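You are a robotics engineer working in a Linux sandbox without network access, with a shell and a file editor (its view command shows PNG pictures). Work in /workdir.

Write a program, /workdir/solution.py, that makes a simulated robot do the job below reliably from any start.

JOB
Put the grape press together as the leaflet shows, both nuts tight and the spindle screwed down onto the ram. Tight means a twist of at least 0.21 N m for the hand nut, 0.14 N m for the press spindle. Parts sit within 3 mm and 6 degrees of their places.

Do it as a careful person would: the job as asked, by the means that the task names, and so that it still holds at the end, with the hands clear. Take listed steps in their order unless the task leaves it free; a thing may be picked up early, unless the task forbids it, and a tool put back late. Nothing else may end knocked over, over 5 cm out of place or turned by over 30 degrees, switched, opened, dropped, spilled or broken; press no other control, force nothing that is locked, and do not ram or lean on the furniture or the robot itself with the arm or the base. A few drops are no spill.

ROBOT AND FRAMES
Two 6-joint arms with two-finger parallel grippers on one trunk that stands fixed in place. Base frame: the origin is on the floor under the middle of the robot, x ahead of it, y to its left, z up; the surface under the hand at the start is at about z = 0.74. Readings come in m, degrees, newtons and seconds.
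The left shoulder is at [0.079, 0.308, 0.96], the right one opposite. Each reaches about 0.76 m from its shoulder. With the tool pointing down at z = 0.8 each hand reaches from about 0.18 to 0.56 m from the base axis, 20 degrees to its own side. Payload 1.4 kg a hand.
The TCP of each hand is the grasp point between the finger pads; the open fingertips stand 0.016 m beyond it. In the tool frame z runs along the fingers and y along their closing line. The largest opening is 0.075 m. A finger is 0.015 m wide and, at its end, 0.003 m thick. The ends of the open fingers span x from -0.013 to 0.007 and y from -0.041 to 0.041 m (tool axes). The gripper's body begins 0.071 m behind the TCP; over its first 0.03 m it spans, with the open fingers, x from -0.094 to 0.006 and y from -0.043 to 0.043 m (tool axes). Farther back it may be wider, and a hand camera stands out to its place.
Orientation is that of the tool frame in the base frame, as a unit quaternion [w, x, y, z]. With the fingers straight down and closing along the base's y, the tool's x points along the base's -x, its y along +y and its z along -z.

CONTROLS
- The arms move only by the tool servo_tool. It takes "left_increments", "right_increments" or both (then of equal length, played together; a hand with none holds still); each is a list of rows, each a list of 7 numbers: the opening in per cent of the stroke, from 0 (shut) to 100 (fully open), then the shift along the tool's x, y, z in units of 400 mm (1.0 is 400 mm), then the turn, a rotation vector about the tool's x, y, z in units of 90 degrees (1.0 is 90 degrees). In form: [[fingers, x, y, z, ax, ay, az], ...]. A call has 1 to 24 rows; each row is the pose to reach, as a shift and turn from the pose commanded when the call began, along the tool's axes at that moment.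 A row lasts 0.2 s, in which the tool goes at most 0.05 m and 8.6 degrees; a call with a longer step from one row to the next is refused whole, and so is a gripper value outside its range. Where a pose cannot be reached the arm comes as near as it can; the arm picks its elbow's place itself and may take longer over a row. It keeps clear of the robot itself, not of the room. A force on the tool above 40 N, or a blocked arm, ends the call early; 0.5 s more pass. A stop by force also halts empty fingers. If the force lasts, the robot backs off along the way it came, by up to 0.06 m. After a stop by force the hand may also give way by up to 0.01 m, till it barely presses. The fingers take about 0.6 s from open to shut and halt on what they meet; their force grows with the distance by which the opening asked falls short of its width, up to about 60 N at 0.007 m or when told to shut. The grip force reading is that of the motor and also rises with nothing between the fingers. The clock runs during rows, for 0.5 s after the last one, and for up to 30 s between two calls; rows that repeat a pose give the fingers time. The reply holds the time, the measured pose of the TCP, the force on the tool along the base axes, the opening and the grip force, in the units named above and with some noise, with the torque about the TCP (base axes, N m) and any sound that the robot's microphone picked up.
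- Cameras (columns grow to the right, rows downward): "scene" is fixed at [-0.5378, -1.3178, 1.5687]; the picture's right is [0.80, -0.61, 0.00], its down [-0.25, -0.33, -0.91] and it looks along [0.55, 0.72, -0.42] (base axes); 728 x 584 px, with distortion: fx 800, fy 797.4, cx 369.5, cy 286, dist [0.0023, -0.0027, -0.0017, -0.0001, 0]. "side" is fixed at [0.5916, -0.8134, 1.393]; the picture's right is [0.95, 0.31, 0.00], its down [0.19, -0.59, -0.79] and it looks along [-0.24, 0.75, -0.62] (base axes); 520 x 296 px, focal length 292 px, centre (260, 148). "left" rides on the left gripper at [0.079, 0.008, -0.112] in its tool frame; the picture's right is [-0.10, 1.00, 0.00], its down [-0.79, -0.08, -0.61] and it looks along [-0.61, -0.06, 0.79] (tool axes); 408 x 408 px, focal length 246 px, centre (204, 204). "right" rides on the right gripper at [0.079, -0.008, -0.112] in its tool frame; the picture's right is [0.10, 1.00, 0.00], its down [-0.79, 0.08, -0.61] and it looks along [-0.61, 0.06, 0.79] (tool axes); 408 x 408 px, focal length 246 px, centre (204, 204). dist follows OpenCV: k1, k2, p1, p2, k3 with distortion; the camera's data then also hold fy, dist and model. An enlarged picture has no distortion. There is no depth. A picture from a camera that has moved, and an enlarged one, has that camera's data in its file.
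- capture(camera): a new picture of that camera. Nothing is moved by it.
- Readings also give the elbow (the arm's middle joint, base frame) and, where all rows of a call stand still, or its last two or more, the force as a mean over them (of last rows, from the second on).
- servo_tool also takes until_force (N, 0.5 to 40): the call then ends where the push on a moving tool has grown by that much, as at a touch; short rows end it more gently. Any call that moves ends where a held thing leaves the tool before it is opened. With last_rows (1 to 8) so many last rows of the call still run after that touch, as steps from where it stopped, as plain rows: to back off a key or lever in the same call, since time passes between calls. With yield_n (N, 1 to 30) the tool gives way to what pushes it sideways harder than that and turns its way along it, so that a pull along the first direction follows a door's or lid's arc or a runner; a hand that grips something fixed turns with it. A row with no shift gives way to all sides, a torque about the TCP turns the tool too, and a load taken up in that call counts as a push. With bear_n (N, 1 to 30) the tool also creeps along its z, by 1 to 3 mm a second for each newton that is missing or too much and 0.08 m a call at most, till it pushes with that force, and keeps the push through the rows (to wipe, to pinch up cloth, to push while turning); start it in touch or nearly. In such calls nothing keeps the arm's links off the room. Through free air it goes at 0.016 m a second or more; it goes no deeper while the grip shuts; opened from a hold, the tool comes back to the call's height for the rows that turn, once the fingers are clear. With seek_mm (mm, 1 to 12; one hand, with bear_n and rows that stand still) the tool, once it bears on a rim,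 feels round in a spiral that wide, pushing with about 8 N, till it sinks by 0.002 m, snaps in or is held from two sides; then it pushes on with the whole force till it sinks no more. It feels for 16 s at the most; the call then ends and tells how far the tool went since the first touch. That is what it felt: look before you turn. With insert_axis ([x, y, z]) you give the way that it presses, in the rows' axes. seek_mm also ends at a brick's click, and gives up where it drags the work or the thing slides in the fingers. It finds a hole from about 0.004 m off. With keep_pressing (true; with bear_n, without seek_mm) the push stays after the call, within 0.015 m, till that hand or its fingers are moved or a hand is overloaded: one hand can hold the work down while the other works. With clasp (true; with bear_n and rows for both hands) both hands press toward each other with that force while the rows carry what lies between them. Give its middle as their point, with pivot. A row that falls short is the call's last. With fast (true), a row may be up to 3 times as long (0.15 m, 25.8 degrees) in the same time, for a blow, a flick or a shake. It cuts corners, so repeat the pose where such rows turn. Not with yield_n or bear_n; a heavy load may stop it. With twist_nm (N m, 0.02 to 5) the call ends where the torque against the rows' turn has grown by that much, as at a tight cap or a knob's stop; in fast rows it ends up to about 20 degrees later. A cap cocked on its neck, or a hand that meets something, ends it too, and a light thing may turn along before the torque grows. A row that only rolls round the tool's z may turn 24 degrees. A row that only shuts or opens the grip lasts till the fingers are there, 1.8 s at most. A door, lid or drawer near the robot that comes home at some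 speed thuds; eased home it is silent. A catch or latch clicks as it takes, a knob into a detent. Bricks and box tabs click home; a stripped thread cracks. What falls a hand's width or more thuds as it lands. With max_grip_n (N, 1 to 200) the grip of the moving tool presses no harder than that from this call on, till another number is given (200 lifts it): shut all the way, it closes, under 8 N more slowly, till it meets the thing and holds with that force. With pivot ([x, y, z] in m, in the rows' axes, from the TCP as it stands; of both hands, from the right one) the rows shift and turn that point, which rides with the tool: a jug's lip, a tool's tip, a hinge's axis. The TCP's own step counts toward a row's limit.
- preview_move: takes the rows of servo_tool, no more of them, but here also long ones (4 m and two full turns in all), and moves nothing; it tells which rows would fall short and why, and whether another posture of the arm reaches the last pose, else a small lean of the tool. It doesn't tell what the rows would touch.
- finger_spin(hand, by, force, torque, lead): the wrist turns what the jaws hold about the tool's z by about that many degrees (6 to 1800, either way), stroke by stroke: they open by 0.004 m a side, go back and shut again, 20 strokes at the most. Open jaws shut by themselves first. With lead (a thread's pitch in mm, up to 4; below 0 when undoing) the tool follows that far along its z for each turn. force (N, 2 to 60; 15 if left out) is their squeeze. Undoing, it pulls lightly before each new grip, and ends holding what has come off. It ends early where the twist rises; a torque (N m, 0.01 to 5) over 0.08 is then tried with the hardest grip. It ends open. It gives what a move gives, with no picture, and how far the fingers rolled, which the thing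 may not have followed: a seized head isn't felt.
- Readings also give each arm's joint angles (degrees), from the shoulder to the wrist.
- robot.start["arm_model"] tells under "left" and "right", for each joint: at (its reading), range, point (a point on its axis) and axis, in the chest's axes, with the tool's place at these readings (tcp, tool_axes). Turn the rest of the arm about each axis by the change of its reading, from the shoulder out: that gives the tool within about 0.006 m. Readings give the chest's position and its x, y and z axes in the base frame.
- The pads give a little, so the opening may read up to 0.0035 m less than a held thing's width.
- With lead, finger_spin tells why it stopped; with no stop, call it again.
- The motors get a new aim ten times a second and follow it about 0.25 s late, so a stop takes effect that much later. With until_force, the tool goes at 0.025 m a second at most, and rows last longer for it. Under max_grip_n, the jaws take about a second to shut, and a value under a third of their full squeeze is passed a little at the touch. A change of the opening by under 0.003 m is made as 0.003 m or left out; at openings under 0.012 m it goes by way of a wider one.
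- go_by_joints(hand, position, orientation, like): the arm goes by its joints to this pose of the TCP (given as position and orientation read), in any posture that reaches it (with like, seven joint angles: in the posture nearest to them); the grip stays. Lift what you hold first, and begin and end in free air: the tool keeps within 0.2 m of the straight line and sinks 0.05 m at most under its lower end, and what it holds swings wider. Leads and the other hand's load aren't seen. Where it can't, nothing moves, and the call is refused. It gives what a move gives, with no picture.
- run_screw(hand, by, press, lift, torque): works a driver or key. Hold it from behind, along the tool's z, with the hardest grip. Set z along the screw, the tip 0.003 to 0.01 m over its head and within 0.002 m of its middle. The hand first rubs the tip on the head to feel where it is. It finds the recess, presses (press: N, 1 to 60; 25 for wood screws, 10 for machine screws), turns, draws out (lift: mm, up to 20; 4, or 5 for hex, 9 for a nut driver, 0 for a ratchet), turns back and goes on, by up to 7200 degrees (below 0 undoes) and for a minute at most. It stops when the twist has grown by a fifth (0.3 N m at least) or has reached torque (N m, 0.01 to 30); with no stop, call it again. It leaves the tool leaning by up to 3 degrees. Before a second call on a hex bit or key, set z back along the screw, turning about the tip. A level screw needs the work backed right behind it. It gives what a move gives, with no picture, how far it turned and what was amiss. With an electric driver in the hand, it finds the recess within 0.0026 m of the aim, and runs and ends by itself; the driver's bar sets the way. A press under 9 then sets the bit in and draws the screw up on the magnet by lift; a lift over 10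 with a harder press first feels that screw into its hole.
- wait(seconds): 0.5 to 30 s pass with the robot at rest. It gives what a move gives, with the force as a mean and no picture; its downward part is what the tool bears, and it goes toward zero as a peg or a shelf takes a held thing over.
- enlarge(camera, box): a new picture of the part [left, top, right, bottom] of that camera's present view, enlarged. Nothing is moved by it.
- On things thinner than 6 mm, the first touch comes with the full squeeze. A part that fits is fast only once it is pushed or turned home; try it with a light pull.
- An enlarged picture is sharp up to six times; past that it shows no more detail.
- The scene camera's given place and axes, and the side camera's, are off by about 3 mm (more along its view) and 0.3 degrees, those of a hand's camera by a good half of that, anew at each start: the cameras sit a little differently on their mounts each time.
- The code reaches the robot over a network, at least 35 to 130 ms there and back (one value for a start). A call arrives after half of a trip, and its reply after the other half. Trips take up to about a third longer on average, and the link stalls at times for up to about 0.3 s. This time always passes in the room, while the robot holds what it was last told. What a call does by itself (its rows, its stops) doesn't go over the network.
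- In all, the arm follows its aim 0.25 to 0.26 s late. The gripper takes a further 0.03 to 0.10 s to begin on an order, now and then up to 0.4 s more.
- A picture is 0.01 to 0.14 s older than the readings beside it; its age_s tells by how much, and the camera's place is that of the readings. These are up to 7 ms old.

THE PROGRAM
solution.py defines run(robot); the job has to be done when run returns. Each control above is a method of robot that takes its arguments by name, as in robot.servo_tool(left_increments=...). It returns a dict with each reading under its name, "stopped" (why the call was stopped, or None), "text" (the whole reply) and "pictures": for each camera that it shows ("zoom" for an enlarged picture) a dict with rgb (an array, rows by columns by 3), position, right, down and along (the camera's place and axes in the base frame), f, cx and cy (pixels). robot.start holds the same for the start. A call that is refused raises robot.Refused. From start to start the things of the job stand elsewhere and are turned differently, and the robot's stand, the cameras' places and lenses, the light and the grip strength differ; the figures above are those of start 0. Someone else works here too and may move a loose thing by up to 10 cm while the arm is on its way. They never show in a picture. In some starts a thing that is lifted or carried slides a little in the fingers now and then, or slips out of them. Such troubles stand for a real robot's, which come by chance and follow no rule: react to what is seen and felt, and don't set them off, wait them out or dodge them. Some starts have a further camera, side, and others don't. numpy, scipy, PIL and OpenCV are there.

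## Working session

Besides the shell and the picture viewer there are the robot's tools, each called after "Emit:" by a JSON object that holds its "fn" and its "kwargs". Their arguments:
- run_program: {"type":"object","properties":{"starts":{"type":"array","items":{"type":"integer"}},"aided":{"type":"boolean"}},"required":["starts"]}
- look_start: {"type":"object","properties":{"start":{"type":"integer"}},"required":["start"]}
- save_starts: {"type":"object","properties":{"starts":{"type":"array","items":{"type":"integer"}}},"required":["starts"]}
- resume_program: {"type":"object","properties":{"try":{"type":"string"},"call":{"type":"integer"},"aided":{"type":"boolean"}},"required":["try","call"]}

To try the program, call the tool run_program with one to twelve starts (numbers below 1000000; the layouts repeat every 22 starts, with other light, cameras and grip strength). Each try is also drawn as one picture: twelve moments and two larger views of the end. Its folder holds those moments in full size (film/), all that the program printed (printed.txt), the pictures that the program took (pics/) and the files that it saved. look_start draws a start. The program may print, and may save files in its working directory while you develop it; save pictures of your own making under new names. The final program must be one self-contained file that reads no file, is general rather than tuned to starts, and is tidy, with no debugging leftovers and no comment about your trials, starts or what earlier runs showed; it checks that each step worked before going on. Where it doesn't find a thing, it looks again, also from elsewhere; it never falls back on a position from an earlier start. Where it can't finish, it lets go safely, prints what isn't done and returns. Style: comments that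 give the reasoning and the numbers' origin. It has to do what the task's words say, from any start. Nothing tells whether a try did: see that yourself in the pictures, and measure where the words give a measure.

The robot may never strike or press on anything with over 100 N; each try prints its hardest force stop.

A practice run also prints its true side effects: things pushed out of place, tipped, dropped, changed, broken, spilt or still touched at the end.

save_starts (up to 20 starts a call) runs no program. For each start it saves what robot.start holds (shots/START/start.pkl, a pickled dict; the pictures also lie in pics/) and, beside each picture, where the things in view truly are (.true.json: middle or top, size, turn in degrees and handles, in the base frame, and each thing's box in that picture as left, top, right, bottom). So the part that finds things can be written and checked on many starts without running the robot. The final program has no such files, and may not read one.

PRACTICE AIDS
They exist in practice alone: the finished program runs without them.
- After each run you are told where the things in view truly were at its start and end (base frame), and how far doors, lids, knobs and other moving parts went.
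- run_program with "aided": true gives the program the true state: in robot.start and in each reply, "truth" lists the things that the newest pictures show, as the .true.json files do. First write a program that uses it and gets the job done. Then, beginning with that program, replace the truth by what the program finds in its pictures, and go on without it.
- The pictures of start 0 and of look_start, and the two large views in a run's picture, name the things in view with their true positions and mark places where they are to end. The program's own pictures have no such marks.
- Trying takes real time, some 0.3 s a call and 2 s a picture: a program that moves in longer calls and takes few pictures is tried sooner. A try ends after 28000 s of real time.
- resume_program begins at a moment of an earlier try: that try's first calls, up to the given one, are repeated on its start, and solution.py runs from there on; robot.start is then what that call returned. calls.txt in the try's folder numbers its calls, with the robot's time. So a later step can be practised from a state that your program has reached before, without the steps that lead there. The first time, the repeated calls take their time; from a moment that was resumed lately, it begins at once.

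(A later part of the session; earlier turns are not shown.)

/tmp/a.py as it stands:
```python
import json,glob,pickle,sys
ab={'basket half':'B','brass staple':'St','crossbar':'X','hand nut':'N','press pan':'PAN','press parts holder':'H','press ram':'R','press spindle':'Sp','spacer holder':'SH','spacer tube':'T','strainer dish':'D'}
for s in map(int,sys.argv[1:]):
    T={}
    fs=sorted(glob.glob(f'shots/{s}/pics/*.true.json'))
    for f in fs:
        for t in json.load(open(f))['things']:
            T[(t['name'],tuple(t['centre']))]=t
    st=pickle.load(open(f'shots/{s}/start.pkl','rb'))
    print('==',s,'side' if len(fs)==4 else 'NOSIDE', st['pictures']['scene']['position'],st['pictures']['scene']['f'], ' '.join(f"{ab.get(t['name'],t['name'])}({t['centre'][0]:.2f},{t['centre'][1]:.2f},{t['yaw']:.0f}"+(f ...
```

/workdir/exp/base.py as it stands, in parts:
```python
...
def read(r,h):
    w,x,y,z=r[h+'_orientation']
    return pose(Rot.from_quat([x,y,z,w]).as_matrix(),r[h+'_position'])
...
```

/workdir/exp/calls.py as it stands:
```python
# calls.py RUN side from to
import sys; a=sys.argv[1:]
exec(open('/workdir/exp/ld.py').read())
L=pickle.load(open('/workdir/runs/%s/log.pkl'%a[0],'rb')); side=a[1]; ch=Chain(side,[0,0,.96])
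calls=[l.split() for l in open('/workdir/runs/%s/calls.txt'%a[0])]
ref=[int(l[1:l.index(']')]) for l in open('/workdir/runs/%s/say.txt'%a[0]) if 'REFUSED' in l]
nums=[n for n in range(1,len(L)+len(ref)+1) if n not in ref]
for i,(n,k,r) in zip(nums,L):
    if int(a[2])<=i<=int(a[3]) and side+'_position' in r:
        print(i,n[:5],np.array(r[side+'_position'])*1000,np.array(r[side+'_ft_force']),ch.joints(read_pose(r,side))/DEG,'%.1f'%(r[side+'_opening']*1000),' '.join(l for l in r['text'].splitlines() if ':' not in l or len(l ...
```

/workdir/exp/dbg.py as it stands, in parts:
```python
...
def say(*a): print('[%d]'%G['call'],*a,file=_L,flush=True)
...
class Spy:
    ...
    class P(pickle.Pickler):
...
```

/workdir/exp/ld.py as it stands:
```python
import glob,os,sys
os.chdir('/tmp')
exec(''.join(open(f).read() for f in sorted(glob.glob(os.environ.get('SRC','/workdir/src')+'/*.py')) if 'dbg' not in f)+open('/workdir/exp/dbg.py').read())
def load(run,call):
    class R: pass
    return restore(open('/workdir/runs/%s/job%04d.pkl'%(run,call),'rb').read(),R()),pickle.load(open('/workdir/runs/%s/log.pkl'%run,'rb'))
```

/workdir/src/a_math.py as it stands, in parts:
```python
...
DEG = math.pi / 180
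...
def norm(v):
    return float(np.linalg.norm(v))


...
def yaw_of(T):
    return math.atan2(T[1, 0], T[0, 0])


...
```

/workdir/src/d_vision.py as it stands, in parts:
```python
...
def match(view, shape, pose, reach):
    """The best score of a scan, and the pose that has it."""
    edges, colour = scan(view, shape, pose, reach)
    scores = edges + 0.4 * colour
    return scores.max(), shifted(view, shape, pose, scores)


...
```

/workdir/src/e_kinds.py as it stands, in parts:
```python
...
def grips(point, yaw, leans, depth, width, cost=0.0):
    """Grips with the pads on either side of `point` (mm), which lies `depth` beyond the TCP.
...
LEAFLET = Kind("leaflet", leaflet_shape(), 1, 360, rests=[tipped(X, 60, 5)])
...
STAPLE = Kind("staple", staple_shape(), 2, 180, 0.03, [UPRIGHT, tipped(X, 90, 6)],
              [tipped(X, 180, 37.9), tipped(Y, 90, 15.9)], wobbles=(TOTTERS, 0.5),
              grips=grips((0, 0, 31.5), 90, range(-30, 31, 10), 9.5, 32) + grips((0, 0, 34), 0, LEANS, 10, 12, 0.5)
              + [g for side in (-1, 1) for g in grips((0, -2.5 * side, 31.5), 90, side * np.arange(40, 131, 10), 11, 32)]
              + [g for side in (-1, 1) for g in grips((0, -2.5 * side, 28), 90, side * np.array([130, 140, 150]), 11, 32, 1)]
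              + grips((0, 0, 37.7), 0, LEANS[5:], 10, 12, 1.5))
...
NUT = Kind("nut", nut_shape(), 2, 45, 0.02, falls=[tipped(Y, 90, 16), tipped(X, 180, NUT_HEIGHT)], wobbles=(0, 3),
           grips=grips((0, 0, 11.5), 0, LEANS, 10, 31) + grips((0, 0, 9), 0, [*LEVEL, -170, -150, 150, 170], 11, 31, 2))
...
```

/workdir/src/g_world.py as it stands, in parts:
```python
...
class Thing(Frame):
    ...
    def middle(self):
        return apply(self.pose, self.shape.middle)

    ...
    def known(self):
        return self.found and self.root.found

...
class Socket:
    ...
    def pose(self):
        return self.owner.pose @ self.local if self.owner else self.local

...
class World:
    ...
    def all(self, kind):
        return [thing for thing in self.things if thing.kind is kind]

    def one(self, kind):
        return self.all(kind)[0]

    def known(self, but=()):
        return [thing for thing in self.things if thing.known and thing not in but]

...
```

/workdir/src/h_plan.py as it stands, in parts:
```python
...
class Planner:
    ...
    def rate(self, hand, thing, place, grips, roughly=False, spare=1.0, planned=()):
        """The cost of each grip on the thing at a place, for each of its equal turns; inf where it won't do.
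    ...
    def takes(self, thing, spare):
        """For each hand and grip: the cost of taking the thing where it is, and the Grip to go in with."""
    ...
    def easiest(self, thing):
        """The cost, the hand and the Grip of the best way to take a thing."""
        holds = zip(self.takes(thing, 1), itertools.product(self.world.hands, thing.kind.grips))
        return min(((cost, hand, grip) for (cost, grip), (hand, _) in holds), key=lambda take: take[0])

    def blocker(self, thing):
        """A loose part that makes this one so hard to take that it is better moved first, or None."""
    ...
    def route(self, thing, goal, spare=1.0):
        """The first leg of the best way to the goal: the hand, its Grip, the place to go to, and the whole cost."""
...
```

View /workdir/mine/m.png

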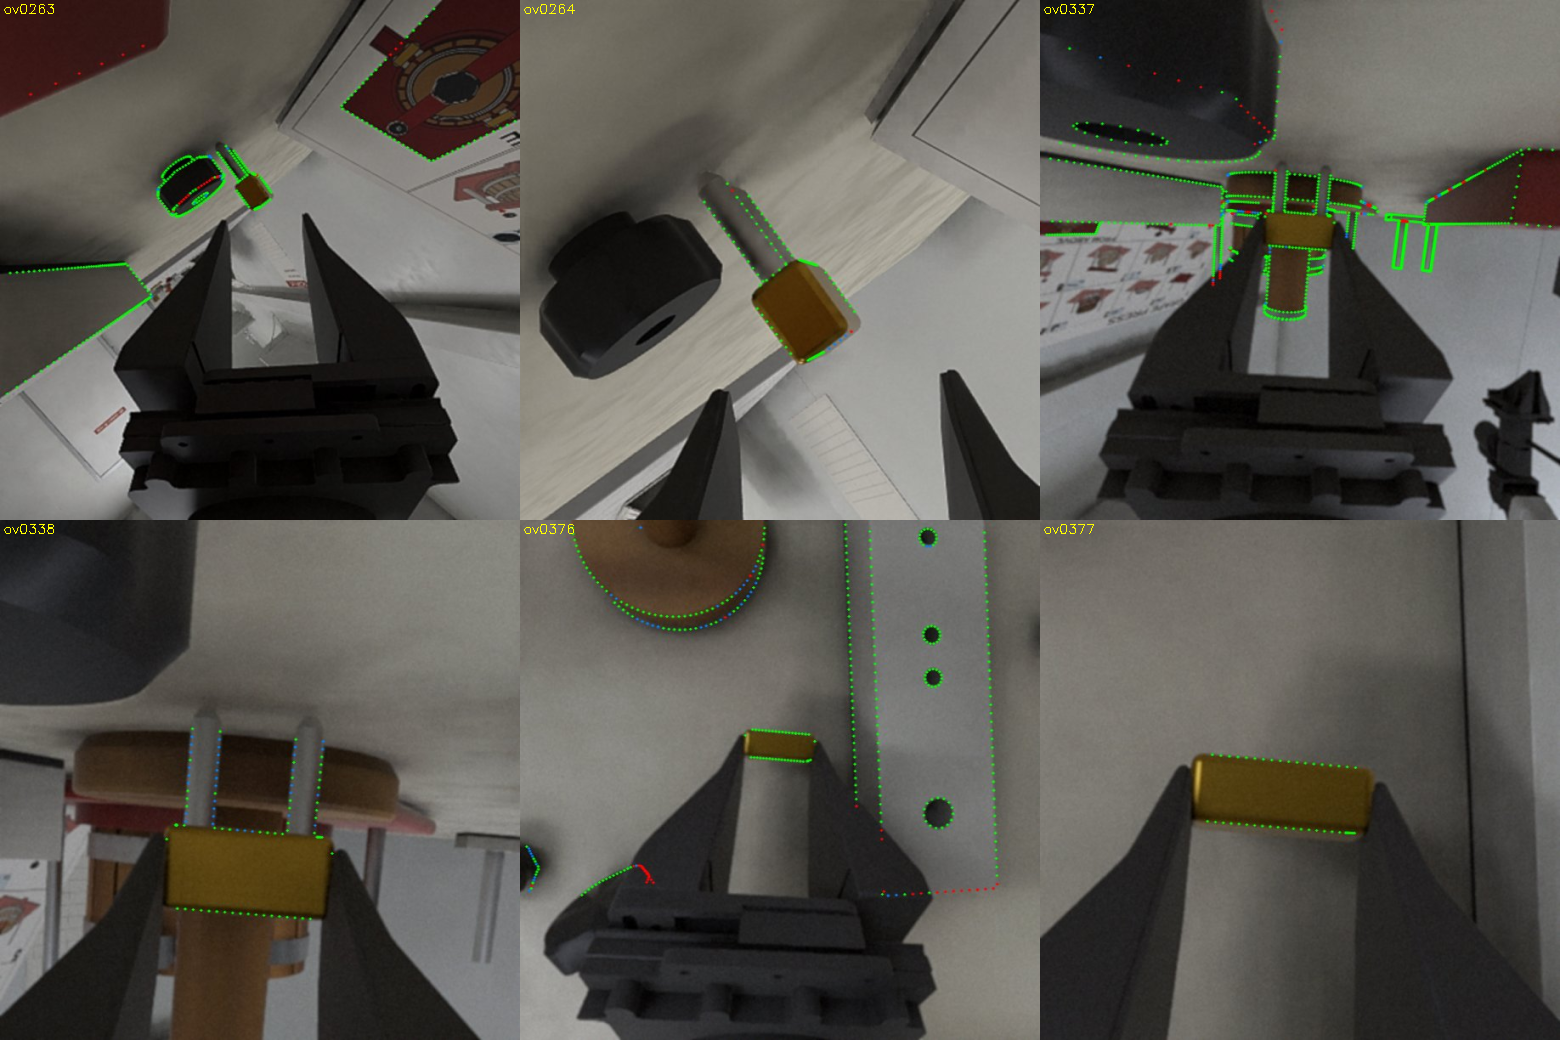

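```bash
cd /workdir && python3 /tmp/a.py 2 24 46 2>&1 | cut -c1-600; for r in $(ls -d runs/03[2-9]_start{2,24,46} 2>/dev/null); do echo $r; grep "PICK.*staple\|PUT.*staple\|TROUBLE.*staple\|ASIDE" $r/say.txt | cut -c1-120; done
```

```text
== 2 side [ 0.697  -0.7469  1.0906] 738.3 B(0.61,0.45,-78) B(0.66,0.58,94) St(0.60,-0.23,170,t90) St(0.70,-0.06,-62) X(0.33,0.00,-100) N(0.37,-0.21,53) N(0.67,-0.04,150) PAN(0.55,0.17,174) H(0.58,-0.09,-82) R(0.44,-0.02,-171) Sp(0.45,-0.24,-140,t73,z0.757) SH(0.40,0.57,-111) T(0.37,0.58,-111) T(0.44,0.56,-111) D(0.40,0.40,86)
== 24 side [ 0.4468 -0.7311  1.2918] 659.3 B(0.61,0.45,-78) B(0.66,0.58,94) St(0.60,-0.23,170,t90) St(0.70,-0.06,-62) X(0.33,0.00,-100) N(0.37,-0.21,53) N(0.67,-0.04,150) PAN(0.55,0.17,174) H(0.58,-0.09,-82) R(0.44,-0.02,-171) Sp(0.45,-0.24,-140,t73,z0.757) SH(0.40,0.57,-111) T(0.37,0.58,-111) T(0.44,0.56,-111) D(0.40,0.40,86)
Traceback (most recent call last):
  File "/tmp/a.py", line 9, in <module>
    st=pickle.load(open(f'shots/{s}/start.pkl','rb'))
                   ~~~~^^^^^^^^^^^^^^^^^^^^^^^^^^^^^
FileNotFoundError: [Errno 2] No such file or directory: 'shots/46/start.pkl'
runs/034_start2
[412] PICK right staple at [ 592.9 -227.   746. ] cost 0.6 t=604
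[427] PUT right staple None [395.  75. 740.] t=622
[451] PICK left staple at [396.   74.9 758.5] cost 0.0 t=670
[468] PUT left staple pan [554.1 233.8 808.6] t=697
[513] PICK right staple at [696.9 -55.1 758.5] cost 5.2 t=758
[528] TROUBLE the fingers didn't shut on the staple as they should
[542] TROUBLE no staple can be brought to its place
[543] TROUBLE no staple can be brought to its place
[544] TROUBLE no staple can be brought to its place
[545] TROUBLE no staple can be brought to its place
[546] TROUBLE no staple can be brought to its place
[547] TROUBLE no staple can be brought to its place
[548] TROUBLE no staple can be brought to its place
[549] TROUBLE no staple can be brought to its place
[550] TROUBLE no staple can be brought to its place
[551] TROUBLE no staple can be brought to its place
[552] TROUBLE no staple can be brought to its place
[553] TROUBLE no staple can be brought to its place
[554] TROUBLE no staple can be brought to its place
runs/035_start2
[306] PICK right staple at [702.4 -49.4 758.6] cost 2.0 t=410
[328] PUT right staple None [395. 215. 740.] t=435
[351] PICK left staple at [395.7 215.9 758.9] cost 0.0 t=481
[366] PUT left staple pan [556.  233.6 808.3] t=497
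[411] PICK right staple at [ 590.8 -227.9  746. ] cost 0.7 t=539
[429] PUT right staple pan [537.6  79.7 808.1] t=559
runs/038_start46
[286] PICK right staple at [ 601.1 -221.1  745.9] cost 0.6 t=455
[304] PUT right staple None [395.  75. 740.] t=478
[332] PICK left staple at [394.8  74.7 758.6] cost 0.4 t=532
[348] PUT left staple pan [554.3 239.4 808.6] t=558
[376] PICK right staple at [701.3 -48.6 758.6] cost 2.0 t=614
[395] PUT right staple parts holder [561.3 -15.2 757.4] t=637
[420] PICK right staple at [562.1 -13.7 775.9] cost 0.4 t=662
[434] PUT right staple parts holder [571.9 -79.7 757.5] t=679
[463] PICK right staple at [571.8 -79.6 776.2] cost 0.6 t=705
[476] PICK right staple at [571.9 -79.5 775.9] cost 0.5 t=722
[488] PUT right staple pan [538.1  85.8 808.8] t=735
```

```bash
cd /workdir && cat > /tmp/st.py <<'EOF'
import re,glob,os
pk=[];pt=[]
for f in sorted(glob.glob('runs/0[23]*_start*/say.txt')):
    run=f.split('/')[1]
    if int(run[:3])<26: continue
    L=open(f).read().splitlines()
    for i,l in enumerate(L):
        m=re.match(r'\[(\d+)\] PICK (\w+) staple at \[\s*(\S+)\s+(\S+)\s+(\S+?)\s*\] cost (\S+)',l)
        if m and 757<float(m[5])<762.5:
            res='ok'
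            for n in L[i+1:]:
                if 'TROUBLE' in n: res=n.split('TROUBLE')[1][:40]; break
                if ' held' in n: break
            pk.append((float(m[6]),run,m[1],m[3],m[4],res))
        m=re.match(r'\[(\d+)\] PUT (\w+) staple None \[\s*(\S+)\s+(\S+)\s+(\S+?)\s*\]',l)
        if m and float(m[5])<741:
            res='ok'
            for n in L[i+1:]:
                if 'TROUBLE' in n: res=n.split('TROUBLE')[1][:40]; break
                if 'PICK' in n: break
            pt.append((run,m[1],m[2],m[3],m[4],res))
print(len(pk),'standing picks; not ok / cost>2:')
for p in sorted(pk):
    if p[-1]!='ok' or p[0]>2: print(p)
print('stand-ups'); [print(p) for p in pt]
EOF
python3 /tmp/st.py
```

```text
132 standing picks; not ok / cost>2:
(0.0, '028_start17', '969', '212.4', '-118.4', " the staple isn't seen where it should b")
(0.0, '028_start17', '994', '210.8', '-118.6', " the staple isn't seen where it should b")
(0.1, '028_start17', '1017', '210.9', '-118.3', " the staple isn't seen where it should b")
(0.1, '028_start17', '288', '211.3', '-116.8', " the staple isn't seen where it should b")
(0.2, '037_start26', '282', '525.4', '166.7', " the staple isn't seen where it should b")
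(0.2, '038_start55', '301', '547.6', '-140.', " the fingers didn't shut on the staple a")
(0.4, '028_start17', '1005', '215.', '-114.1', " the staple isn't seen where it should b")
(0.4, '034_start5', '292', '428.8', '-64.8', " the staple isn't seen where it should b")
(0.5, '026_start8', '289', '487.', '-312.2', " the staple isn't seen where it should b")
(0.8, '028_start17', '1095', '186.9', '-123.7', " the staple isn't seen where it should b")
(0.8, '037_start31', '305', '604.6', '-141.3', " the staple isn't seen where it should b")
(1.5, '037_start26', '292', '553.3', '-29.2', ' something has been moved')
(5.2, '034_start2', '513', '696.9', '-55.1', " the fingers didn't shut on the staple a")
(7.3, '039_start68', '255', '702.', '-51.6', " the fingers didn't shut on the staple a")
stand-ups
('026_start7', '1325', 'right', '525.4', '-33.', 'ok')
('026_start8', '360', 'right', '461.7', '-317.8', 'ok')
('028_start16', '303', 'right', '349.5', '-442.9', " the staple isn't seen where it should b")
('028_start17', '563', 'left', '325.', '460.', 'ok')
('034_start2', '427', 'right', '395.', '75.', 'ok')
('034_start5', '272', 'right', '430.', '-65.', 'ok')
('034_start5', '329', 'right', '430.', '-170.', 'ok')
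('035_start16', '305', 'right', '342.8', '-442.8', " the staple isn't seen where it should b")
('035_start2', '328', 'right', '395.', '215.', 'ok')
('035_start5', '433', 'right', '405.7', '-300.', 'ok')
('036_start27', '321', 'right', '430.', '-65.', 'ok')
('038_start46', '304', 'right', '395.', '75.', 'ok')
('038_start49', '450', 'right', '430.', '-65.', 'ok')
('038_start55', '452', 'left', '255.', '145.', 'ok')
('039_start68', '318', 'right', '395.', '-100.', " the staple isn't seen where it should b")
('039_start68', '360', 'right', '500.', '-135.', " the staple isn't seen where it should b")
```

```bash
cd /workdir && export OMP_NUM_THREADS=1 OPENBLAS_NUM_THREADS=1 && cat > /tmp/q.py <<'EOF'
exec(open('/workdir/exp/ld.py').read())
for run,call in (('039_start68',255),('038_start46',376),('035_start2',306)):
    import glob
    cs=sorted(int(f[-8:-4]) for f in glob.glob('runs/%s/job*.pkl'%run)); call=max(c for c in cs if c<=call)
    try: job,L=load(run,call)
    except Exception as e: print(e); continue
    w=job.world; P=job.planner
    print(run,call,[np.round(h.offset/DEG,1) for h in w.hands])
    st=max(w.all(STAPLE),key=lambda t:t.middle[0]); nut=max(w.all(NUT),key=lambda t:t.middle[0])
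    print(np.round(st.middle*1000),round(yaw_of(st.pose)/DEG),np.round(nut.middle*1000),np.round(w.one(LEAFLET).middle*1000))
    for gone in ((),(nut,),(nut,w.one(LEAFLET))):
        for t in gone: t.found=False
        tk=P.takes(st,1); n=len(STAPLE.grips)
        for k,h in enumerate(w.hands):
            best=sorted(range(n),key=lambda j:tk[k*n+j][0])[:3]
            print('  ',len(gone),h.arm.side,[(j,round(tk[k*n+j][0],1),tk[k*n+j][1] is not STAPLE.grips[j]) for j in best])
        for t in gone: t.found=True
    print('  nut',P.easiest(nut)[0],P.easiest(nut)[1].arm.side,P.blocker(st))
EOF
python3 /tmp/q.py 2>&1 | tail -40
```

```text
Traceback (most recent call last):
  File "/tmp/q.py", line 4, in <module>
    cs=sorted(int(f[-8:-4]) for f in glob.glob('runs/%s/job*.pkl'%run)); call=max(c for c in cs if c<=call)
                                                                              ~~~^^^^^^^^^^^^^^^^^^^^^^^^^^
ValueError: max() iterable argument is empty
```

```bash
cd /workdir && export OMP_NUM_THREADS=1 OPENBLAS_NUM_THREADS=1 && cat exp/ld.py; sed -i "s#glob.glob('runs/#glob.glob('/workdir/runs/#" /tmp/q.py; python3 /tmp/q.py 2>&1 | tail -40
```

```text
import glob,os,sys
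os.chdir('/tmp')
exec(''.join(open(f).read() for f in sorted(glob.glob(os.environ.get('SRC','/workdir/src')+'/*.py')) if 'dbg' not in f)+open('/workdir/exp/dbg.py').read())
def load(run,call):
    class R: pass
    return restore(open('/workdir/runs/%s/job%04d.pkl'%(run,call),'rb').read(),R()),pickle.load(open('/workdir/runs/%s/log.pkl'%run,'rb'))
039_start68 255 [array([ 0.6, -0. ,  0.2,  0.2, -0.1,  2.5]), array([0., 0., 0., 0., 0., 0.])]
[702. -52. 759.] 118 [673. -41. 749.] [770.  15. 788.]
   0 left [(52, np.float64(14.7), True), (17, np.float64(15.4), True), (51, np.float64(16.2), True)]
   0 right [(31, np.float64(7.7), True), (30, np.float64(10.4), True), (32, np.float64(14.0), True)]
   1 left [(52, np.float64(14.7), True), (17, np.float64(15.4), True), (51, np.float64(16.2), True)]
   1 right [(31, np.float64(7.7), True), (30, np.float64(9.0), True), (32, np.float64(13.5), True)]
   2 left [(52, np.float64(14.7), True), (17, np.float64(15.4), True), (51, np.float64(16.2), True)]
   2 right [(31, np.float64(7.7), True), (30, np.float64(9.0), True), (32, np.float64(13.5), True)]
  nut 1.7019170608713137 right None
038_start46 374 [array([ 0.5, -0.5,  0.9,  0.1, -0. ,  2.3]), array([-1. ,  1.8, -1.8,  2.4, -1.5,  0.6])]
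[701. -49. 759.] 118 [672. -38. 749.] [770.  19. 788.]
   0 left [(52, np.float64(13.8), True), (17, np.float64(14.9), True), (51, np.float64(15.6), True)]
   0 right [(31, np.float64(7.2), True), (30, np.float64(10.1), True), (32, np.float64(14.0), True)]
   1 left [(52, np.float64(13.8), True), (17, np.float64(14.9), True), (51, np.float64(15.6), True)]
   1 right [(31, np.float64(7.2), True), (30, np.float64(8.6), True), (32, np.float64(13.4), True)]
   2 left [(52, np.float64(13.8), True), (17, np.float64(14.9), True), (51, np.float64(15.6), True)]
   2 right [(31, np.float64(7.2), True), (30, np.float64(8.6), True), (32, np.float64(13.4), True)]
  nut 2.2477836254071035 right None
035_start2 304 [array([ 0.6,  0.2,  0.1,  0.1, -0.1,  2.1]), array([-1.7,  1.6, -1.4,  3.2, -2.6,  0.1])]
[702. -49. 759.] 118 [673. -39. 749.] [771.  18. 788.]
   0 left [(52, np.float64(14.7), True), (17, np.float64(15.4), True), (51, np.float64(16.0), True)]
   0 right [(31, np.float64(7.6), True), (30, np.float64(10.4), True), (32, np.float64(14.0), True)]
   1 left [(52, np.float64(14.7), True), (17, np.float64(15.4), True), (51, np.float64(16.0), True)]
   1 right [(31, np.float64(7.6), True), (30, np.float64(8.9), True), (32, np.float64(13.8), True)]
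   2 left [(52, np.float64(14.7), True), (17, np.float64(15.4), True), (51, np.float64(16.0), True)]
   2 right [(31, np.float64(7.6), True), (30, np.float64(8.9), True), (32, np.float64(13.8), True)]
  nut 1.6151876070454372 right None
```

```bash
cd /workdir && cat > /tmp/q.py <<'EOF'
import pickle,numpy as np,re,glob
for run,call in [('026_start7',1325),('026_start8',360),('028_start16',303),('028_start17',563),('034_start2',427),('034_start5',272),('034_start5',329),('035_start16',305),('035_start2',328),('035_start5',433),('036_start27',321),('038_start46',304),('038_start49',450),('038_start55',452),('039_start68',318),('039_start68',360)]:
    try: st,ev=pickle.load(open('runs/%s/events.pkl'%run,'rb'))
    except Exception as e: print(run,'no'); continue
    k=next(i for i,e in enumerate(ev) if e['call']>call and e['name']=='release')
    m=ev[k]['thing'][1]
    def tr(e):
        c=[t for t in e['truth'] if t['name']=='brass staple']
        if not c: return None
        t=min(c,key=lambda t:np.linalg.norm(np.array(t['centre'])-m)); return np.round(np.array(t['centre'])*1000).astype(int).tolist(),t['tilt']
    L=open('runs/%s/say.txt'%run).read().splitlines()
    i=next(i for i,l in enumerate(L) if l.startswith('[%d] PUT'%call))
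    held=L[i-1].split('|')[-1][-22:]
    print(run,call,held,'est z %.1f'%(m[2]*1000),tr(ev[k-1]),'->',tr(ev[k+1]))
EOF
python3 /tmp/q.py
```

```text
026_start7 1325 go down into its place est z 757.2 ([537, -22, 766], 0) -> ([537, -22, 759], 0)
026_start8 360 360] SURVEY missing [] est z 759.2 ([468, -309, 763], 1) -> ([472, -309, 759], 0)
028_start16 303 7.7) open 30.8 tilt 40 est z 758.3 ([344, -439, 764], 1) -> ([352, -453, 746], 90)
028_start17 563 563] SURVEY missing [] est z 757.5 ([299, 468, 766], 2) -> ([299, 468, 759], 0)
034_start2 427 0.2) open 31.1 tilt 30 est z 757.9 ([400, 71, 765], 1) -> ([401, 72, 759], 0)
034_start5 272 9.1) open 30.9 tilt 20 est z 758.8 ([426, -64, 763], 1) -> ([424, -69, 746], 90)
034_start5 329 8.9) open 31.2 tilt 20 est z 759.1 ([428, -170, 764], 1) -> ([428, -169, 759], 0)
035_start16 305 [305] GOAL staple est z 758.9 ([349, -439, 766], 3) -> ([356, -456, 746], 90)
035_start2 328 8.0) open 30.8 tilt 48 est z 761.8 ([398, 215, 765], 1) -> ([398, 217, 759], 0)
035_start5 433 9.0) open 30.9 tilt 20 est z 759.2 ([402, -299, 764], 1) -> ([402, -298, 759], 0)
036_start27 321 9.3) open 31.2 tilt 20 est z 759.9 ([428, -62, 760], 1) -> ([428, -62, 759], 0)
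038_start46 304 0.4) open 31.1 tilt 29 est z 759.7 ([397, 64, 760], 1) -> ([397, 65, 759], 0)
038_start49 450 9.1) open 31.0 tilt 19 est z 760.6 ([427, -64, 760], 1) -> ([427, -63, 759], 0)
038_start55 452 0.1) open 31.0 tilt 51 est z 760.2 ([255, 148, 759], 1) -> ([255, 148, 759], 0)
039_start68 318 0.4) open 31.1 tilt 30 est z 759.5 ([401, -99, 760], 1) -> ([391, -121, 746], 90)
039_start68 360 0.0) open 30.8 tilt 50 est z 760.8 ([509, -133, 764], 2) -> ([508, -82, 759], 180)
```

```bash
cd /workdir && export OMP_NUM_THREADS=1 OPENBLAS_NUM_THREADS=1 && ls runs/039_start68/*.pkl | tr '\n' ' '; cat > /tmp/q.py <<'EOF'
exec(open('/workdir/exp/ld.py').read())
job,L=load('039_start68',388)
w=job.world; P=job.planner
for t in w.known(): print(t.kind.name,np.round(t.middle*1000),round(yaw_of(t.pose)/DEG),end='; ')
st=[t for t in w.all(STAPLE) if t.known][0]
tk=P.takes(st,1); n=len(STAPLE.grips)
for k,h in enumerate(w.hands):
    best=sorted(range(n),key=lambda j:tk[k*n+j][0])[:4]
    print('  ',h.arm.side,[(j,round(float(tk[k*n+j][0]),1),tk[k*n+j][1] is not STAPLE.grips[j]) for j in best])
print(P.blocker(st))
for g in job.steps[2]:
    print(np.round(g.pose[:3,3]*1000))
    for k,h in enumerate(w.hands):
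        c=P.rate(h,st,g,STAPLE.grips).min(axis=1); print('   ',h.arm.side,[(int(j),round(float(c[j]),1)) for j in np.argsort(c)[:8] if c[j]<np.inf])
    for sp in (1,.5):
        try: r=P.route(st,g,sp); print(r[0].arm.side,r[2].pose[:3,3],r[-1])
        except Trouble as e: print(e)
EOF
python3 /tmp/q.py 2>&1 | tail -40
```

```text
runs/039_start68/events.pkl runs/039_start68/job0051.pkl runs/039_start68/job0095.pkl runs/039_start68/job0100.pkl runs/039_start68/job0155.pkl runs/039_start68/job0255.pkl runs/039_start68/job0281.pkl runs/039_start68/job0344.pkl runs/039_start68/job0382.pkl runs/039_start68/job0388.pkl runs/039_start68/job0393.pkl runs/039_start68/job0398.pkl runs/039_start68/job0403.pkl runs/039_start68/job0415.pkl runs/039_start68/job0423.pkl runs/039_start68/job0428.pkl runs/039_start68/job0433.pkl runs/039_start68/job0445.pkl runs/039_start68/job0453.pkl runs/039_start68/log.pkl pan [548. 168. 827.] 174; leaflet [767.   3. 788.] -92; basket half [513. 158. 796.] 174; basket half [580. 149. 795.] -6; ram [436. -23. 790.] -12; crossbar [320.  -1. 751.] 79; parts holder [569. -94. 762.] -83; strainer dish [546. 152. 761.] -19; spacer holder [406. 569. 767.] 68; spacer tube [373. 582. 813.] 68; spacer tube [438. 555. 813.] 67; spindle [ 441. -250.  756.] -179; nut [ 360. -211.  749.] 7; nut [667. -50. 749.] 15; staple [500. -86. 759.] 0;    left [(42, 14.0, True), (0, inf, False), (1, inf, False), (2, inf, False)]
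   right [(42, 5.2, False), (41, 5.7, False), (40, 6.0, False), (45, 7.3, True)]
None
[555. 230. 809.]
    left [(52, 4.4), (53, 4.5), (47, 7.8)]
    right []
no hand gets the staple to its place
no hand gets the staple to its place
[538.  77. 809.]
    left [(0, 4.3), (31, 4.5), (30, 4.6), (1, 4.7), (53, 5.4)]
    right [(32, 2.2), (31, 2.3), (33, 2.3), (53, 4.9)]
no hand gets the staple to its place
no hand gets the staple to its place
```

```bash
cd /workdir && python3 exp/calls.py 038_start46 right 382 393 2>&1 | cut -c1-200; python3 exp/calls.py 035_start2 right 312 324 2>&1 | cut -c1-200; python3 exp/calls.py 034_start2 right 519 528 2>&1 | cut -c1-200; cat > /tmp/q.py <<'EOF'
# how far does the TCP move in a fingers-only row that follows a jump, by elbow angle
import pickle,glob,numpy as np
rows=[]
for f in glob.glob('runs/03[789]_start*/log.pkl'):
    log=pickle.load(open(f,'rb'))
    for (n0,k0,r0),(n,k,r) in zip(log,log[1:]):
        for side in ('left','right'):
            inc=k.get(side+'_increments')
            if n=='servo_tool' and inc and len(inc)==1 and np.abs(inc[0][1:]).max()<1e-6 and n0=='go_by_joints' and k0['hand']==side and inc[0][0]>1:
                d=(np.array(r[side+'_position'])-r0[side+'_position'])*1000
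                rows.append((r[side+'_joint angles'],d,f))
print(len(rows), rows[0])
EOF
python3 /tmp/q.py
```

```text
384 servo [694.3 -49.1 796.6] [-3.4 -1.9  0.4] [21.  75.6 37.9 15.9 -4.  -5.7] 48.1 
385 go_by [690.4 -50.1 784.9] [-0.9 -0.7 -0.2] [21.1 76.2 38.8 15.6 -3.7 -5.8] 48.1 
386 go_by [693.  -46.7 798.4] [-3.1 -0.4  0.6] [21.1 75.4 37.8 16.3 -4.3 -5.9] 48.1 
387 go_by [694.  -47.1 799.4] [-3.2 -0.6 -0.4] [21.2 75.4 37.8 16.1 -3.9 -5.7] 48.1 
388 go_by [693.4 -47.3 796.7] [ 1.4  1.2 -0.1] [21.2 75.7 37.6 16.3 -3.8 -5.8] 48.1 
389 go_by [692.9 -46.9 795.5] [ 1.7  0.7 -0.9] [21.2 75.8 37.7 16.1 -4.  -5.6] 48.1 
390 go_by [693.1 -47.5 796.7] [-0.5 -0.3 -0.6] [21.2 75.5 38.  16.1 -3.8 -5.7] 48.1 
391 servo [693.2 -47.3 796.9] [1.6 0.5 0.6] [21.3 75.5 38.  16.  -3.6 -5.9] 30.8 
392 servo [691.8 -47.6 817.2] [-0.5 -0.7 -1.6] [21.3 73.5 37.3 18.9 -3.6 -5.8] 30.8 
393 servo [692.3 -47.5 834.2] [-1.5 -0.5 -0.8] [21.3 72.  36.8 20.5 -3.6 -6. ] 30.8 
312 go_by [671.5 -58.1 815.6] [ 0.9  1.3 -1.2] [21.1 64.6 55.5  9.6 -3.3 -5.7] 47.6 
315 go_by [670.8 -60.4 812. ] [1.6 0.4 0. ] [21.  64.5 56.5  8.7 -3.5 -6.5] 47.6 
316 go_by [669.1 -62.7 810.4] [ 2.4  0.6 -1.8] [20.9 64.1 57.5  8.4 -3.2 -6.2] 47.6 
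317 go_by [669.7 -61.8 812.9] [-0.6  0.3 -0.9] [20.9 63.8 57.6  8.2 -3.2 -6.2] 47.6 
318 go_by [672.8 -61.9 817.1] [-3.8 -0.4  0.5] [20.8 64.  56.6  8.5 -3.4 -6. ] 47.6 
319 servo [695.5 -51.  798.9] [-3.4 -0.6  0.2] [21.1 74.6 39.9 14.2 -2.9 -5.8] 47.6 
320 go_by [695.7 -50.7 798.5] [-3.4 -1.  -0.3] [21.1 74.9 39.3 14.6 -2.9 -5.9] 47.6 
321 go_by [690.4 -51.3 785.9] [2.9 0.6 0. ] [21.1 75.4 40.3 14.4 -3.4 -6.1] 47.6 
322 go_by [692.9 -50.9 797.1] [-2.6 -0.1  0.9] [21.1 74.9 39.1 15.7 -3.  -5.8] 47.6 
323 go_by [693.  -49.7 793.6] [ 0.7 -0.7  0.5] [21.1 75.1 39.7 14.6 -3.6 -6.1] 47.6 
324 servo [693.1 -49.6 793.3] [-0.1 -0.6  1.2] [21.1 75.2 39.5 14.7 -3.5 -6.2] 30.8 
519 go_by [664.8 -54.4 820.1] [-2.3 -0.5 -0.4] [23.9 62.5 59.   7.7 10.  11. ] 58.0 
520 go_by [664.2 -53.  819. ] [-0.9 -0.1 -0.1] [24.  62.7 58.9  7.8  9.9 10.9] 58.0 
523 servo [686.2 -47.2 795.9] [-3.8 -1.6  0. ] [23.5 73.  43.2 13.6  9.1 10.8] 58.0 
524 go_by [686.4 -47.9 793.5] [-3.4 -2.2  0.5] [23.6 73.3 43.3 13.2  9.5 10.8] 58.0 
525 servo [687.6 -48.1 794.2] [0.8 0.7 1.4] [23.6 73.4 43.  13.2  9.6 10.6] 0.0 
526 go_by [687.4 -46.7 796.6] [-1.9 -1.1  0. ] [23.7 73.1 43.1 13.2  9.7 10.7] 0.0 
527 servo [688.7 -47.1 797.8] [-0.2 -0.7  0.6] [23.6 73.4 42.5 13.5  9.6 10.6] 46.9 
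528 servo [664.9 -53.9 816.7] [ 3.   0.7 -0.3] [23.9 63.3 58.   8.5  9.9 10.8] 46.9 
1778 ([10.8, 53.1, 0.0, 74.4, 52.2, 89.9, 82.2], array([0.4, 0. , 0.3]), 'runs/038_start46/log.pkl')
```

```bash
cd /workdir && grep -n "EYE_\|^LEG\|def staple_shape" -A0 src/c_shapes.py | head -20; sed -n '/^def half_shape/,/^def ram_shape/p' src/c_shapes.py; cat > exp/stap.py <<'EOF'
# stap.py RUN... : true yaw (deg) and place of the staples relative to the pan; at their insertion and at the end
import sys,pickle,numpy as np
for run in sys.argv[1:]:
    try: st,ev=pickle.load(open('/workdir/runs/%s/events.pkl'%run,'rb'))
    except Exception: continue
    pan=None; hist={}
    for e in ev:
        T=e['truth']
        for t in T:
            if t['name']=='press pan':
                a=np.radians(t['yaw']); R=np.array([[np.cos(a),-np.sin(a)],[np.sin(a),np.cos(a)]]); pan=np.array(t['centre'][:2])+R@[0,0.014],R,t['yaw']
        if pan is None: continue
        for t in T:
            o=pan[1].T@(np.array(t['centre'][:2])-pan[0])*1000; z=t['centre'][2]; k=None; y=(t['yaw']-pan[2]+90)%180-90
            if t['name']=='brass staple' and abs(z-.828)<.0012 and np.hypot(*o)<90: k='st+' if o[1]>0 else 'st-'; o[1]-=76*np.sign(o[1])
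            if t['name']=='basket half' and abs(z-.795)<.0012 and np.hypot(*o)<45: k='h+' if o[0]>0 else 'h-'; o[0]-=32*np.sign(o[0])
            if k: hist.setdefault(k,[]).append((e['call'],np.r_[o,y]))
    if 'st+' in hist and 'st-' in hist:
        print(run,' | '.join('%s %s'%(k,' '.join('%4.1f'%x for x in hist[k][-1][1])) for k in ('h+','h-','st+','st-')),'| first %d %d'%(hist['st+'][0][1][2],hist['st-'][0][1][2]))
EOF
python3 exp/stap.py $(ls runs | grep '^03[5-9]')
```

```text
175:EYE_X, EYE_Y, EYE_TOP = 10, 77, 78
176:LEG, RAM_HEIGHT, TUBE_LENGTH, BAR_HEIGHT, SPINDLE_LENGTH = 22, 100, 113, 22, 82
--
234:    for y in (-EYE_Y, EYE_Y):
235:        s.cylinder(STEEL, EYE_X, y, 8.6, 62, EYE_TOP)
236:        s.hole(EYE_X, y, EYE_TOP, 5.7)
--
240:def staple_shape():
--
243:    for x in (-EYE_X, EYE_X):
--
316:    for x, leg in itertools.product(STAPLE_HOLES, (-EYE_X, EYE_X)):
def half_shape():
    """The origin is the basket's axis; nine staves bulge toward +x, with two hoops and two eyes."""
    s = Shape(4)
    for middle in range(-80, 81, 20):
        for radius, face in ((65.2, OUT), (57.3, IN)):
            s.arc(0 * Z, radius, face, DOWN, middle - 8.6, middle + 8.6)
            s.arc(Z * 85, radius, face, UP, middle - 8.6, middle + 8.6)
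    for sign in (-1, 1):
        out = radial(sign * 88.8)
        end = sign * np.cross(Z, out)
        s.line(out * 57.3, out * 57.3 + Z * 85, -out, end)
        s.line(out * 65.2, out * 65.2 + Z * 85, out, end)
        s.line(out * 57.3 + Z * 85, out * 65.2 + Z * 85, Z, end)
    s.ring(WOOD, 0, 0, 57.3, 65.2, 0, 85, from_x=1.7)
    for bottom, top in ((15.8, 28.8), (63.9, 76.9)):
        s.arc(Z * bottom, 66.3, OUT, DOWN, -88, 88)
        s.arc(Z * top, 66.3, OUT, UP, -88, 88)
        s.ring(STEEL, 0, 0, 65, 66.3, bottom, top, from_x=1.7)
    for y in (-EYE_Y, EYE_Y):
        s.cylinder(STEEL, EYE_X, y, 8.6, 62, EYE_TOP)
        s.hole(EYE_X, y, EYE_TOP, 5.7)
    return s.done()


def staple_shape():
    s = Shape(1.5)
    s.box(BRASS, (-15.9, -5.9, LEG), (15.9, 5.9, 37.9), bevel=2.2)
    for x in (-EYE_X, EYE_X):
        s.cylinder(STEEL, x, 0, 2.65, 3, LEG, ends=())
        s.ring(STEEL, x, 0, 0, 1.5, 0, 3)
    return s.done()


def ram_shape():
035_start16 h+ -1.9 -1.0  0.0 | h- -3.0 -1.5  0.0 | st+ -2.3  0.2  2.0 | st- -1.9 -1.5  2.0 | first 2 2
035_start2 h+  1.9 -1.4 -1.0 | h-  0.6 -2.2  0.0 | st+  2.8 -2.2  4.0 | st-  0.7 -2.3  3.0 | first 3 2
035_start5 h+ -0.4  0.2  0.0 | h-  0.1  2.2  0.0 | st+  0.4  2.1 -4.0 | st- -0.8 -0.6 -4.0 | first -4 -4
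036_start0 h+ -0.1 -0.2  1.0 | h- -0.4  0.2  1.0 | st+ -1.8 -0.8  0.0 | st-  1.4 -0.1 -1.0 | first 0 -1
036_start1 h+  0.8 -0.5  1.0 | h-  0.7 -1.4  1.0 | st+ -0.6 -1.5 -1.0 | st-  3.0 -1.5  0.0 | first -1 0
036_start12 h+  1.0  0.1  0.0 | h-  0.7  1.9  0.0 | st+  0.3  2.7 -5.0 | st-  1.6  1.4 -7.0 | first -6 -7
036_start13 h+  1.1 -1.5 -1.0 | h-  0.6 -0.5  0.0 | st+  0.5 -0.2 -4.0 | st- -0.8 -1.5 -3.0 | first -3 -3
036_start27 h+  0.0  0.7  0.0 | h- -1.1 -0.0  0.0 | st+  0.9  1.2  2.0 | st- -0.7  0.2  3.0 | first 2 3
036_start36 h+ -0.2  0.6 -1.0 | h- -0.3  1.4  0.0 | st+  0.4  3.0 -2.0 | st-  0.1  1.0 -2.0 | first -2 -2
036_start6 h+ -0.2 -3.2 -2.0 | h- -1.1 -0.7 -2.0 | st+  1.1 -2.9 -6.0 | st- -5.5 -1.8 -5.0 | first 3 3
036_start7 h+  1.7  0.9 -1.0 | h-  0.3  3.2 -1.0 | st+  2.7  3.7 -5.0 | st-  0.8  3.1 -5.0 | first -5 -4
037_start12 h+  0.4  0.6 -1.0 | h-  0.0  2.6  0.0 | st+  1.9  2.6 -2.0 | st-  0.7  2.3 -2.0 | first -2 -2
037_start13 h+  0.2 -0.4 -1.0 | h- -0.4 -0.4  0.0 | st+  0.6  0.8  0.0 | st- -0.7 -0.5 -1.0 | first 0 -1
037_start25 h+  0.0 -1.0  0.0 | h-  1.0 -1.0  0.0 | st+  0.0 -0.0 -2.0 | st-  1.0 -0.0 -1.0 | first -2 -1
037_start29 h+  0.6  0.1  0.0 | h- -0.0  1.2  0.0 | st+  1.4  1.9 -1.0 | st-  0.3  0.2  1.0 | first -1 1
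037_start31 h+  0.0  0.0  0.0 | h- -1.0  1.0  0.0 | st+  0.0  1.0 -4.0 | st-  0.0 -0.0 -3.0 | first -4 -3
037_start37 h+  0.8 -0.3  0.0 | h-  0.1 -0.2  0.0 | st+  1.2  0.7  0.0 | st-  1.1 -1.0 -1.0 | first 0 -1
037_start38 h+  0.0 -0.6  0.0 | h- -1.5  0.9  0.0 | st+  0.7  0.8 -4.0 | st- -0.5  1.8 -4.0 | first -4 -4
038_start44 h+ -1.1 -0.3  0.0 | h- -0.2 -1.8  1.0 | st+ -0.9  0.3  4.0 | st-  0.3  0.8  4.0 | first 4 4
038_start45 h+ -0.3 -1.3  0.0 | h- -1.3 -1.0  0.0 | st+ -1.5 -0.4 -1.0 | st- -1.1 -1.8 -3.0 | first -1 -3
038_start46 h+  0.6  1.5  1.0 | h- -0.5 -1.3  1.0 | st+ -2.3 -0.8  6.0 | st-  0.5 -0.3  5.0 | first 6 5
038_start49 h+ -0.7  0.3 -1.0 | h- -1.6  1.7  0.0 | st+ -0.7  0.8 -4.0 | st- -2.8  0.4 -4.0 | first -4 -4
038_start52 h+ -1.0 -1.0  0.0 | h- -1.0 -1.0  0.0 | st+  0.0 -2.0 -2.0 | st-  1.0 -0.0  0.0 | first 6 5
038_start54 h+  0.5 -0.1  1.0 | h- -0.0  1.2  0.0 | st+ -0.6  1.0 -3.0 | st-  2.3 -0.5 -4.0 | first -3 -4
038_start55 h+  0.3  0.1  0.0 | h- -0.2 -1.6  0.0 | st+ -0.9 -0.2  4.0 | st- -1.0 -1.0  5.0 | first 4 5
038_start59 h+  0.8 -1.1  0.0 | h-  0.2  1.4  0.0 | st+ -0.1 -0.7 -6.0 | st-  0.5  0.1 -7.0 | first -5 -7
038_start61 h+  0.1  0.8  0.0 | h- -0.2 -0.7 -1.0 | st+  1.4  1.1  4.0 | st- -0.4 -1.1  4.0 | first 4 4
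038_start62 h+  0.3 -1.3 -1.0 | h- -0.9 -2.0 -1.0 | st+  0.5 -0.8  3.0 | st- -1.1 -2.5  4.0 | first 2 4
038_start63 h+  0.6 -0.9  1.0 | h- -1.5 -1.2  0.0 | st+ -1.0 -3.0  0.0 | st-  0.2 -2.0  0.0 | first 0 0
039_start47 h+  0.0 -0.0  0.0 | h-  1.0 -1.0  0.0 | st+  0.0 -1.0  4.0 | st- -0.0 -0.0  4.0 | first 4 4
039_start48 h+ -0.9  0.3  0.0 | h- -2.0  0.2 -1.0 | st+ -1.2  1.1  1.0 | st- -0.5 -1.2  2.0 | first 1 2
039_start50 h+ -0.9  0.9  1.0 | h- -1.1 -0.7  0.0 | st+ -0.7  0.3  2.0 | st- -0.4 -1.1  4.0 | first 2 4
039_start51 h+  0.8  1.1 -1.0 | h-  0.8  0.1 -1.0 | st+  3.4  1.6  6.0 | st- -1.6  0.5  7.0 | first 6 7
039_start53 h+  1.0 -1.0  0.0 | h- -1.0  0.0  0.0 | st+ -1.0 -1.0 -2.0 | st- -1.0 -1.0 -2.0 | first -2 -2
039_start56 h+ -0.6  0.8 -1.0 | h-  0.0  2.6  0.0 | st+ -0.1  2.9 -6.0 | st- -0.4  1.5 -6.0 | first -6 -6
039_start57 h+  1.2 -0.5  0.0 | h-  0.7  0.5  0.0 | st+ -0.3  0.9 -3.0 | st-  0.3 -0.6 -5.0 | first -3 -5
039_start58 h+  0.8 -0.4  0.0 | h- -1.3  0.4  0.0 | st+  0.4  1.0 -3.0 | st-  1.1 -1.0 -3.0 | first -3 -3
039_start60 h+ -0.2  0.3 -1.0 | h- -1.3 -0.1 -1.0 | st+  0.9 -0.2  3.0 | st- -0.1 -0.2  2.0 | first 3 2
039_start67 h+ -1.0  0.8  0.0 | h- -0.3 -1.2 -1.0 | st+  0.3 -1.7  5.0 | st- -1.1 -1.8  6.0 | first 5 6
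039_start77 h+  0.1 -0.9  0.0 | h- -1.0 -0.5  0.0 | st+  1.3  0.4  1.0 | st- -1.0 -1.0  1.0 | first 1 1
```

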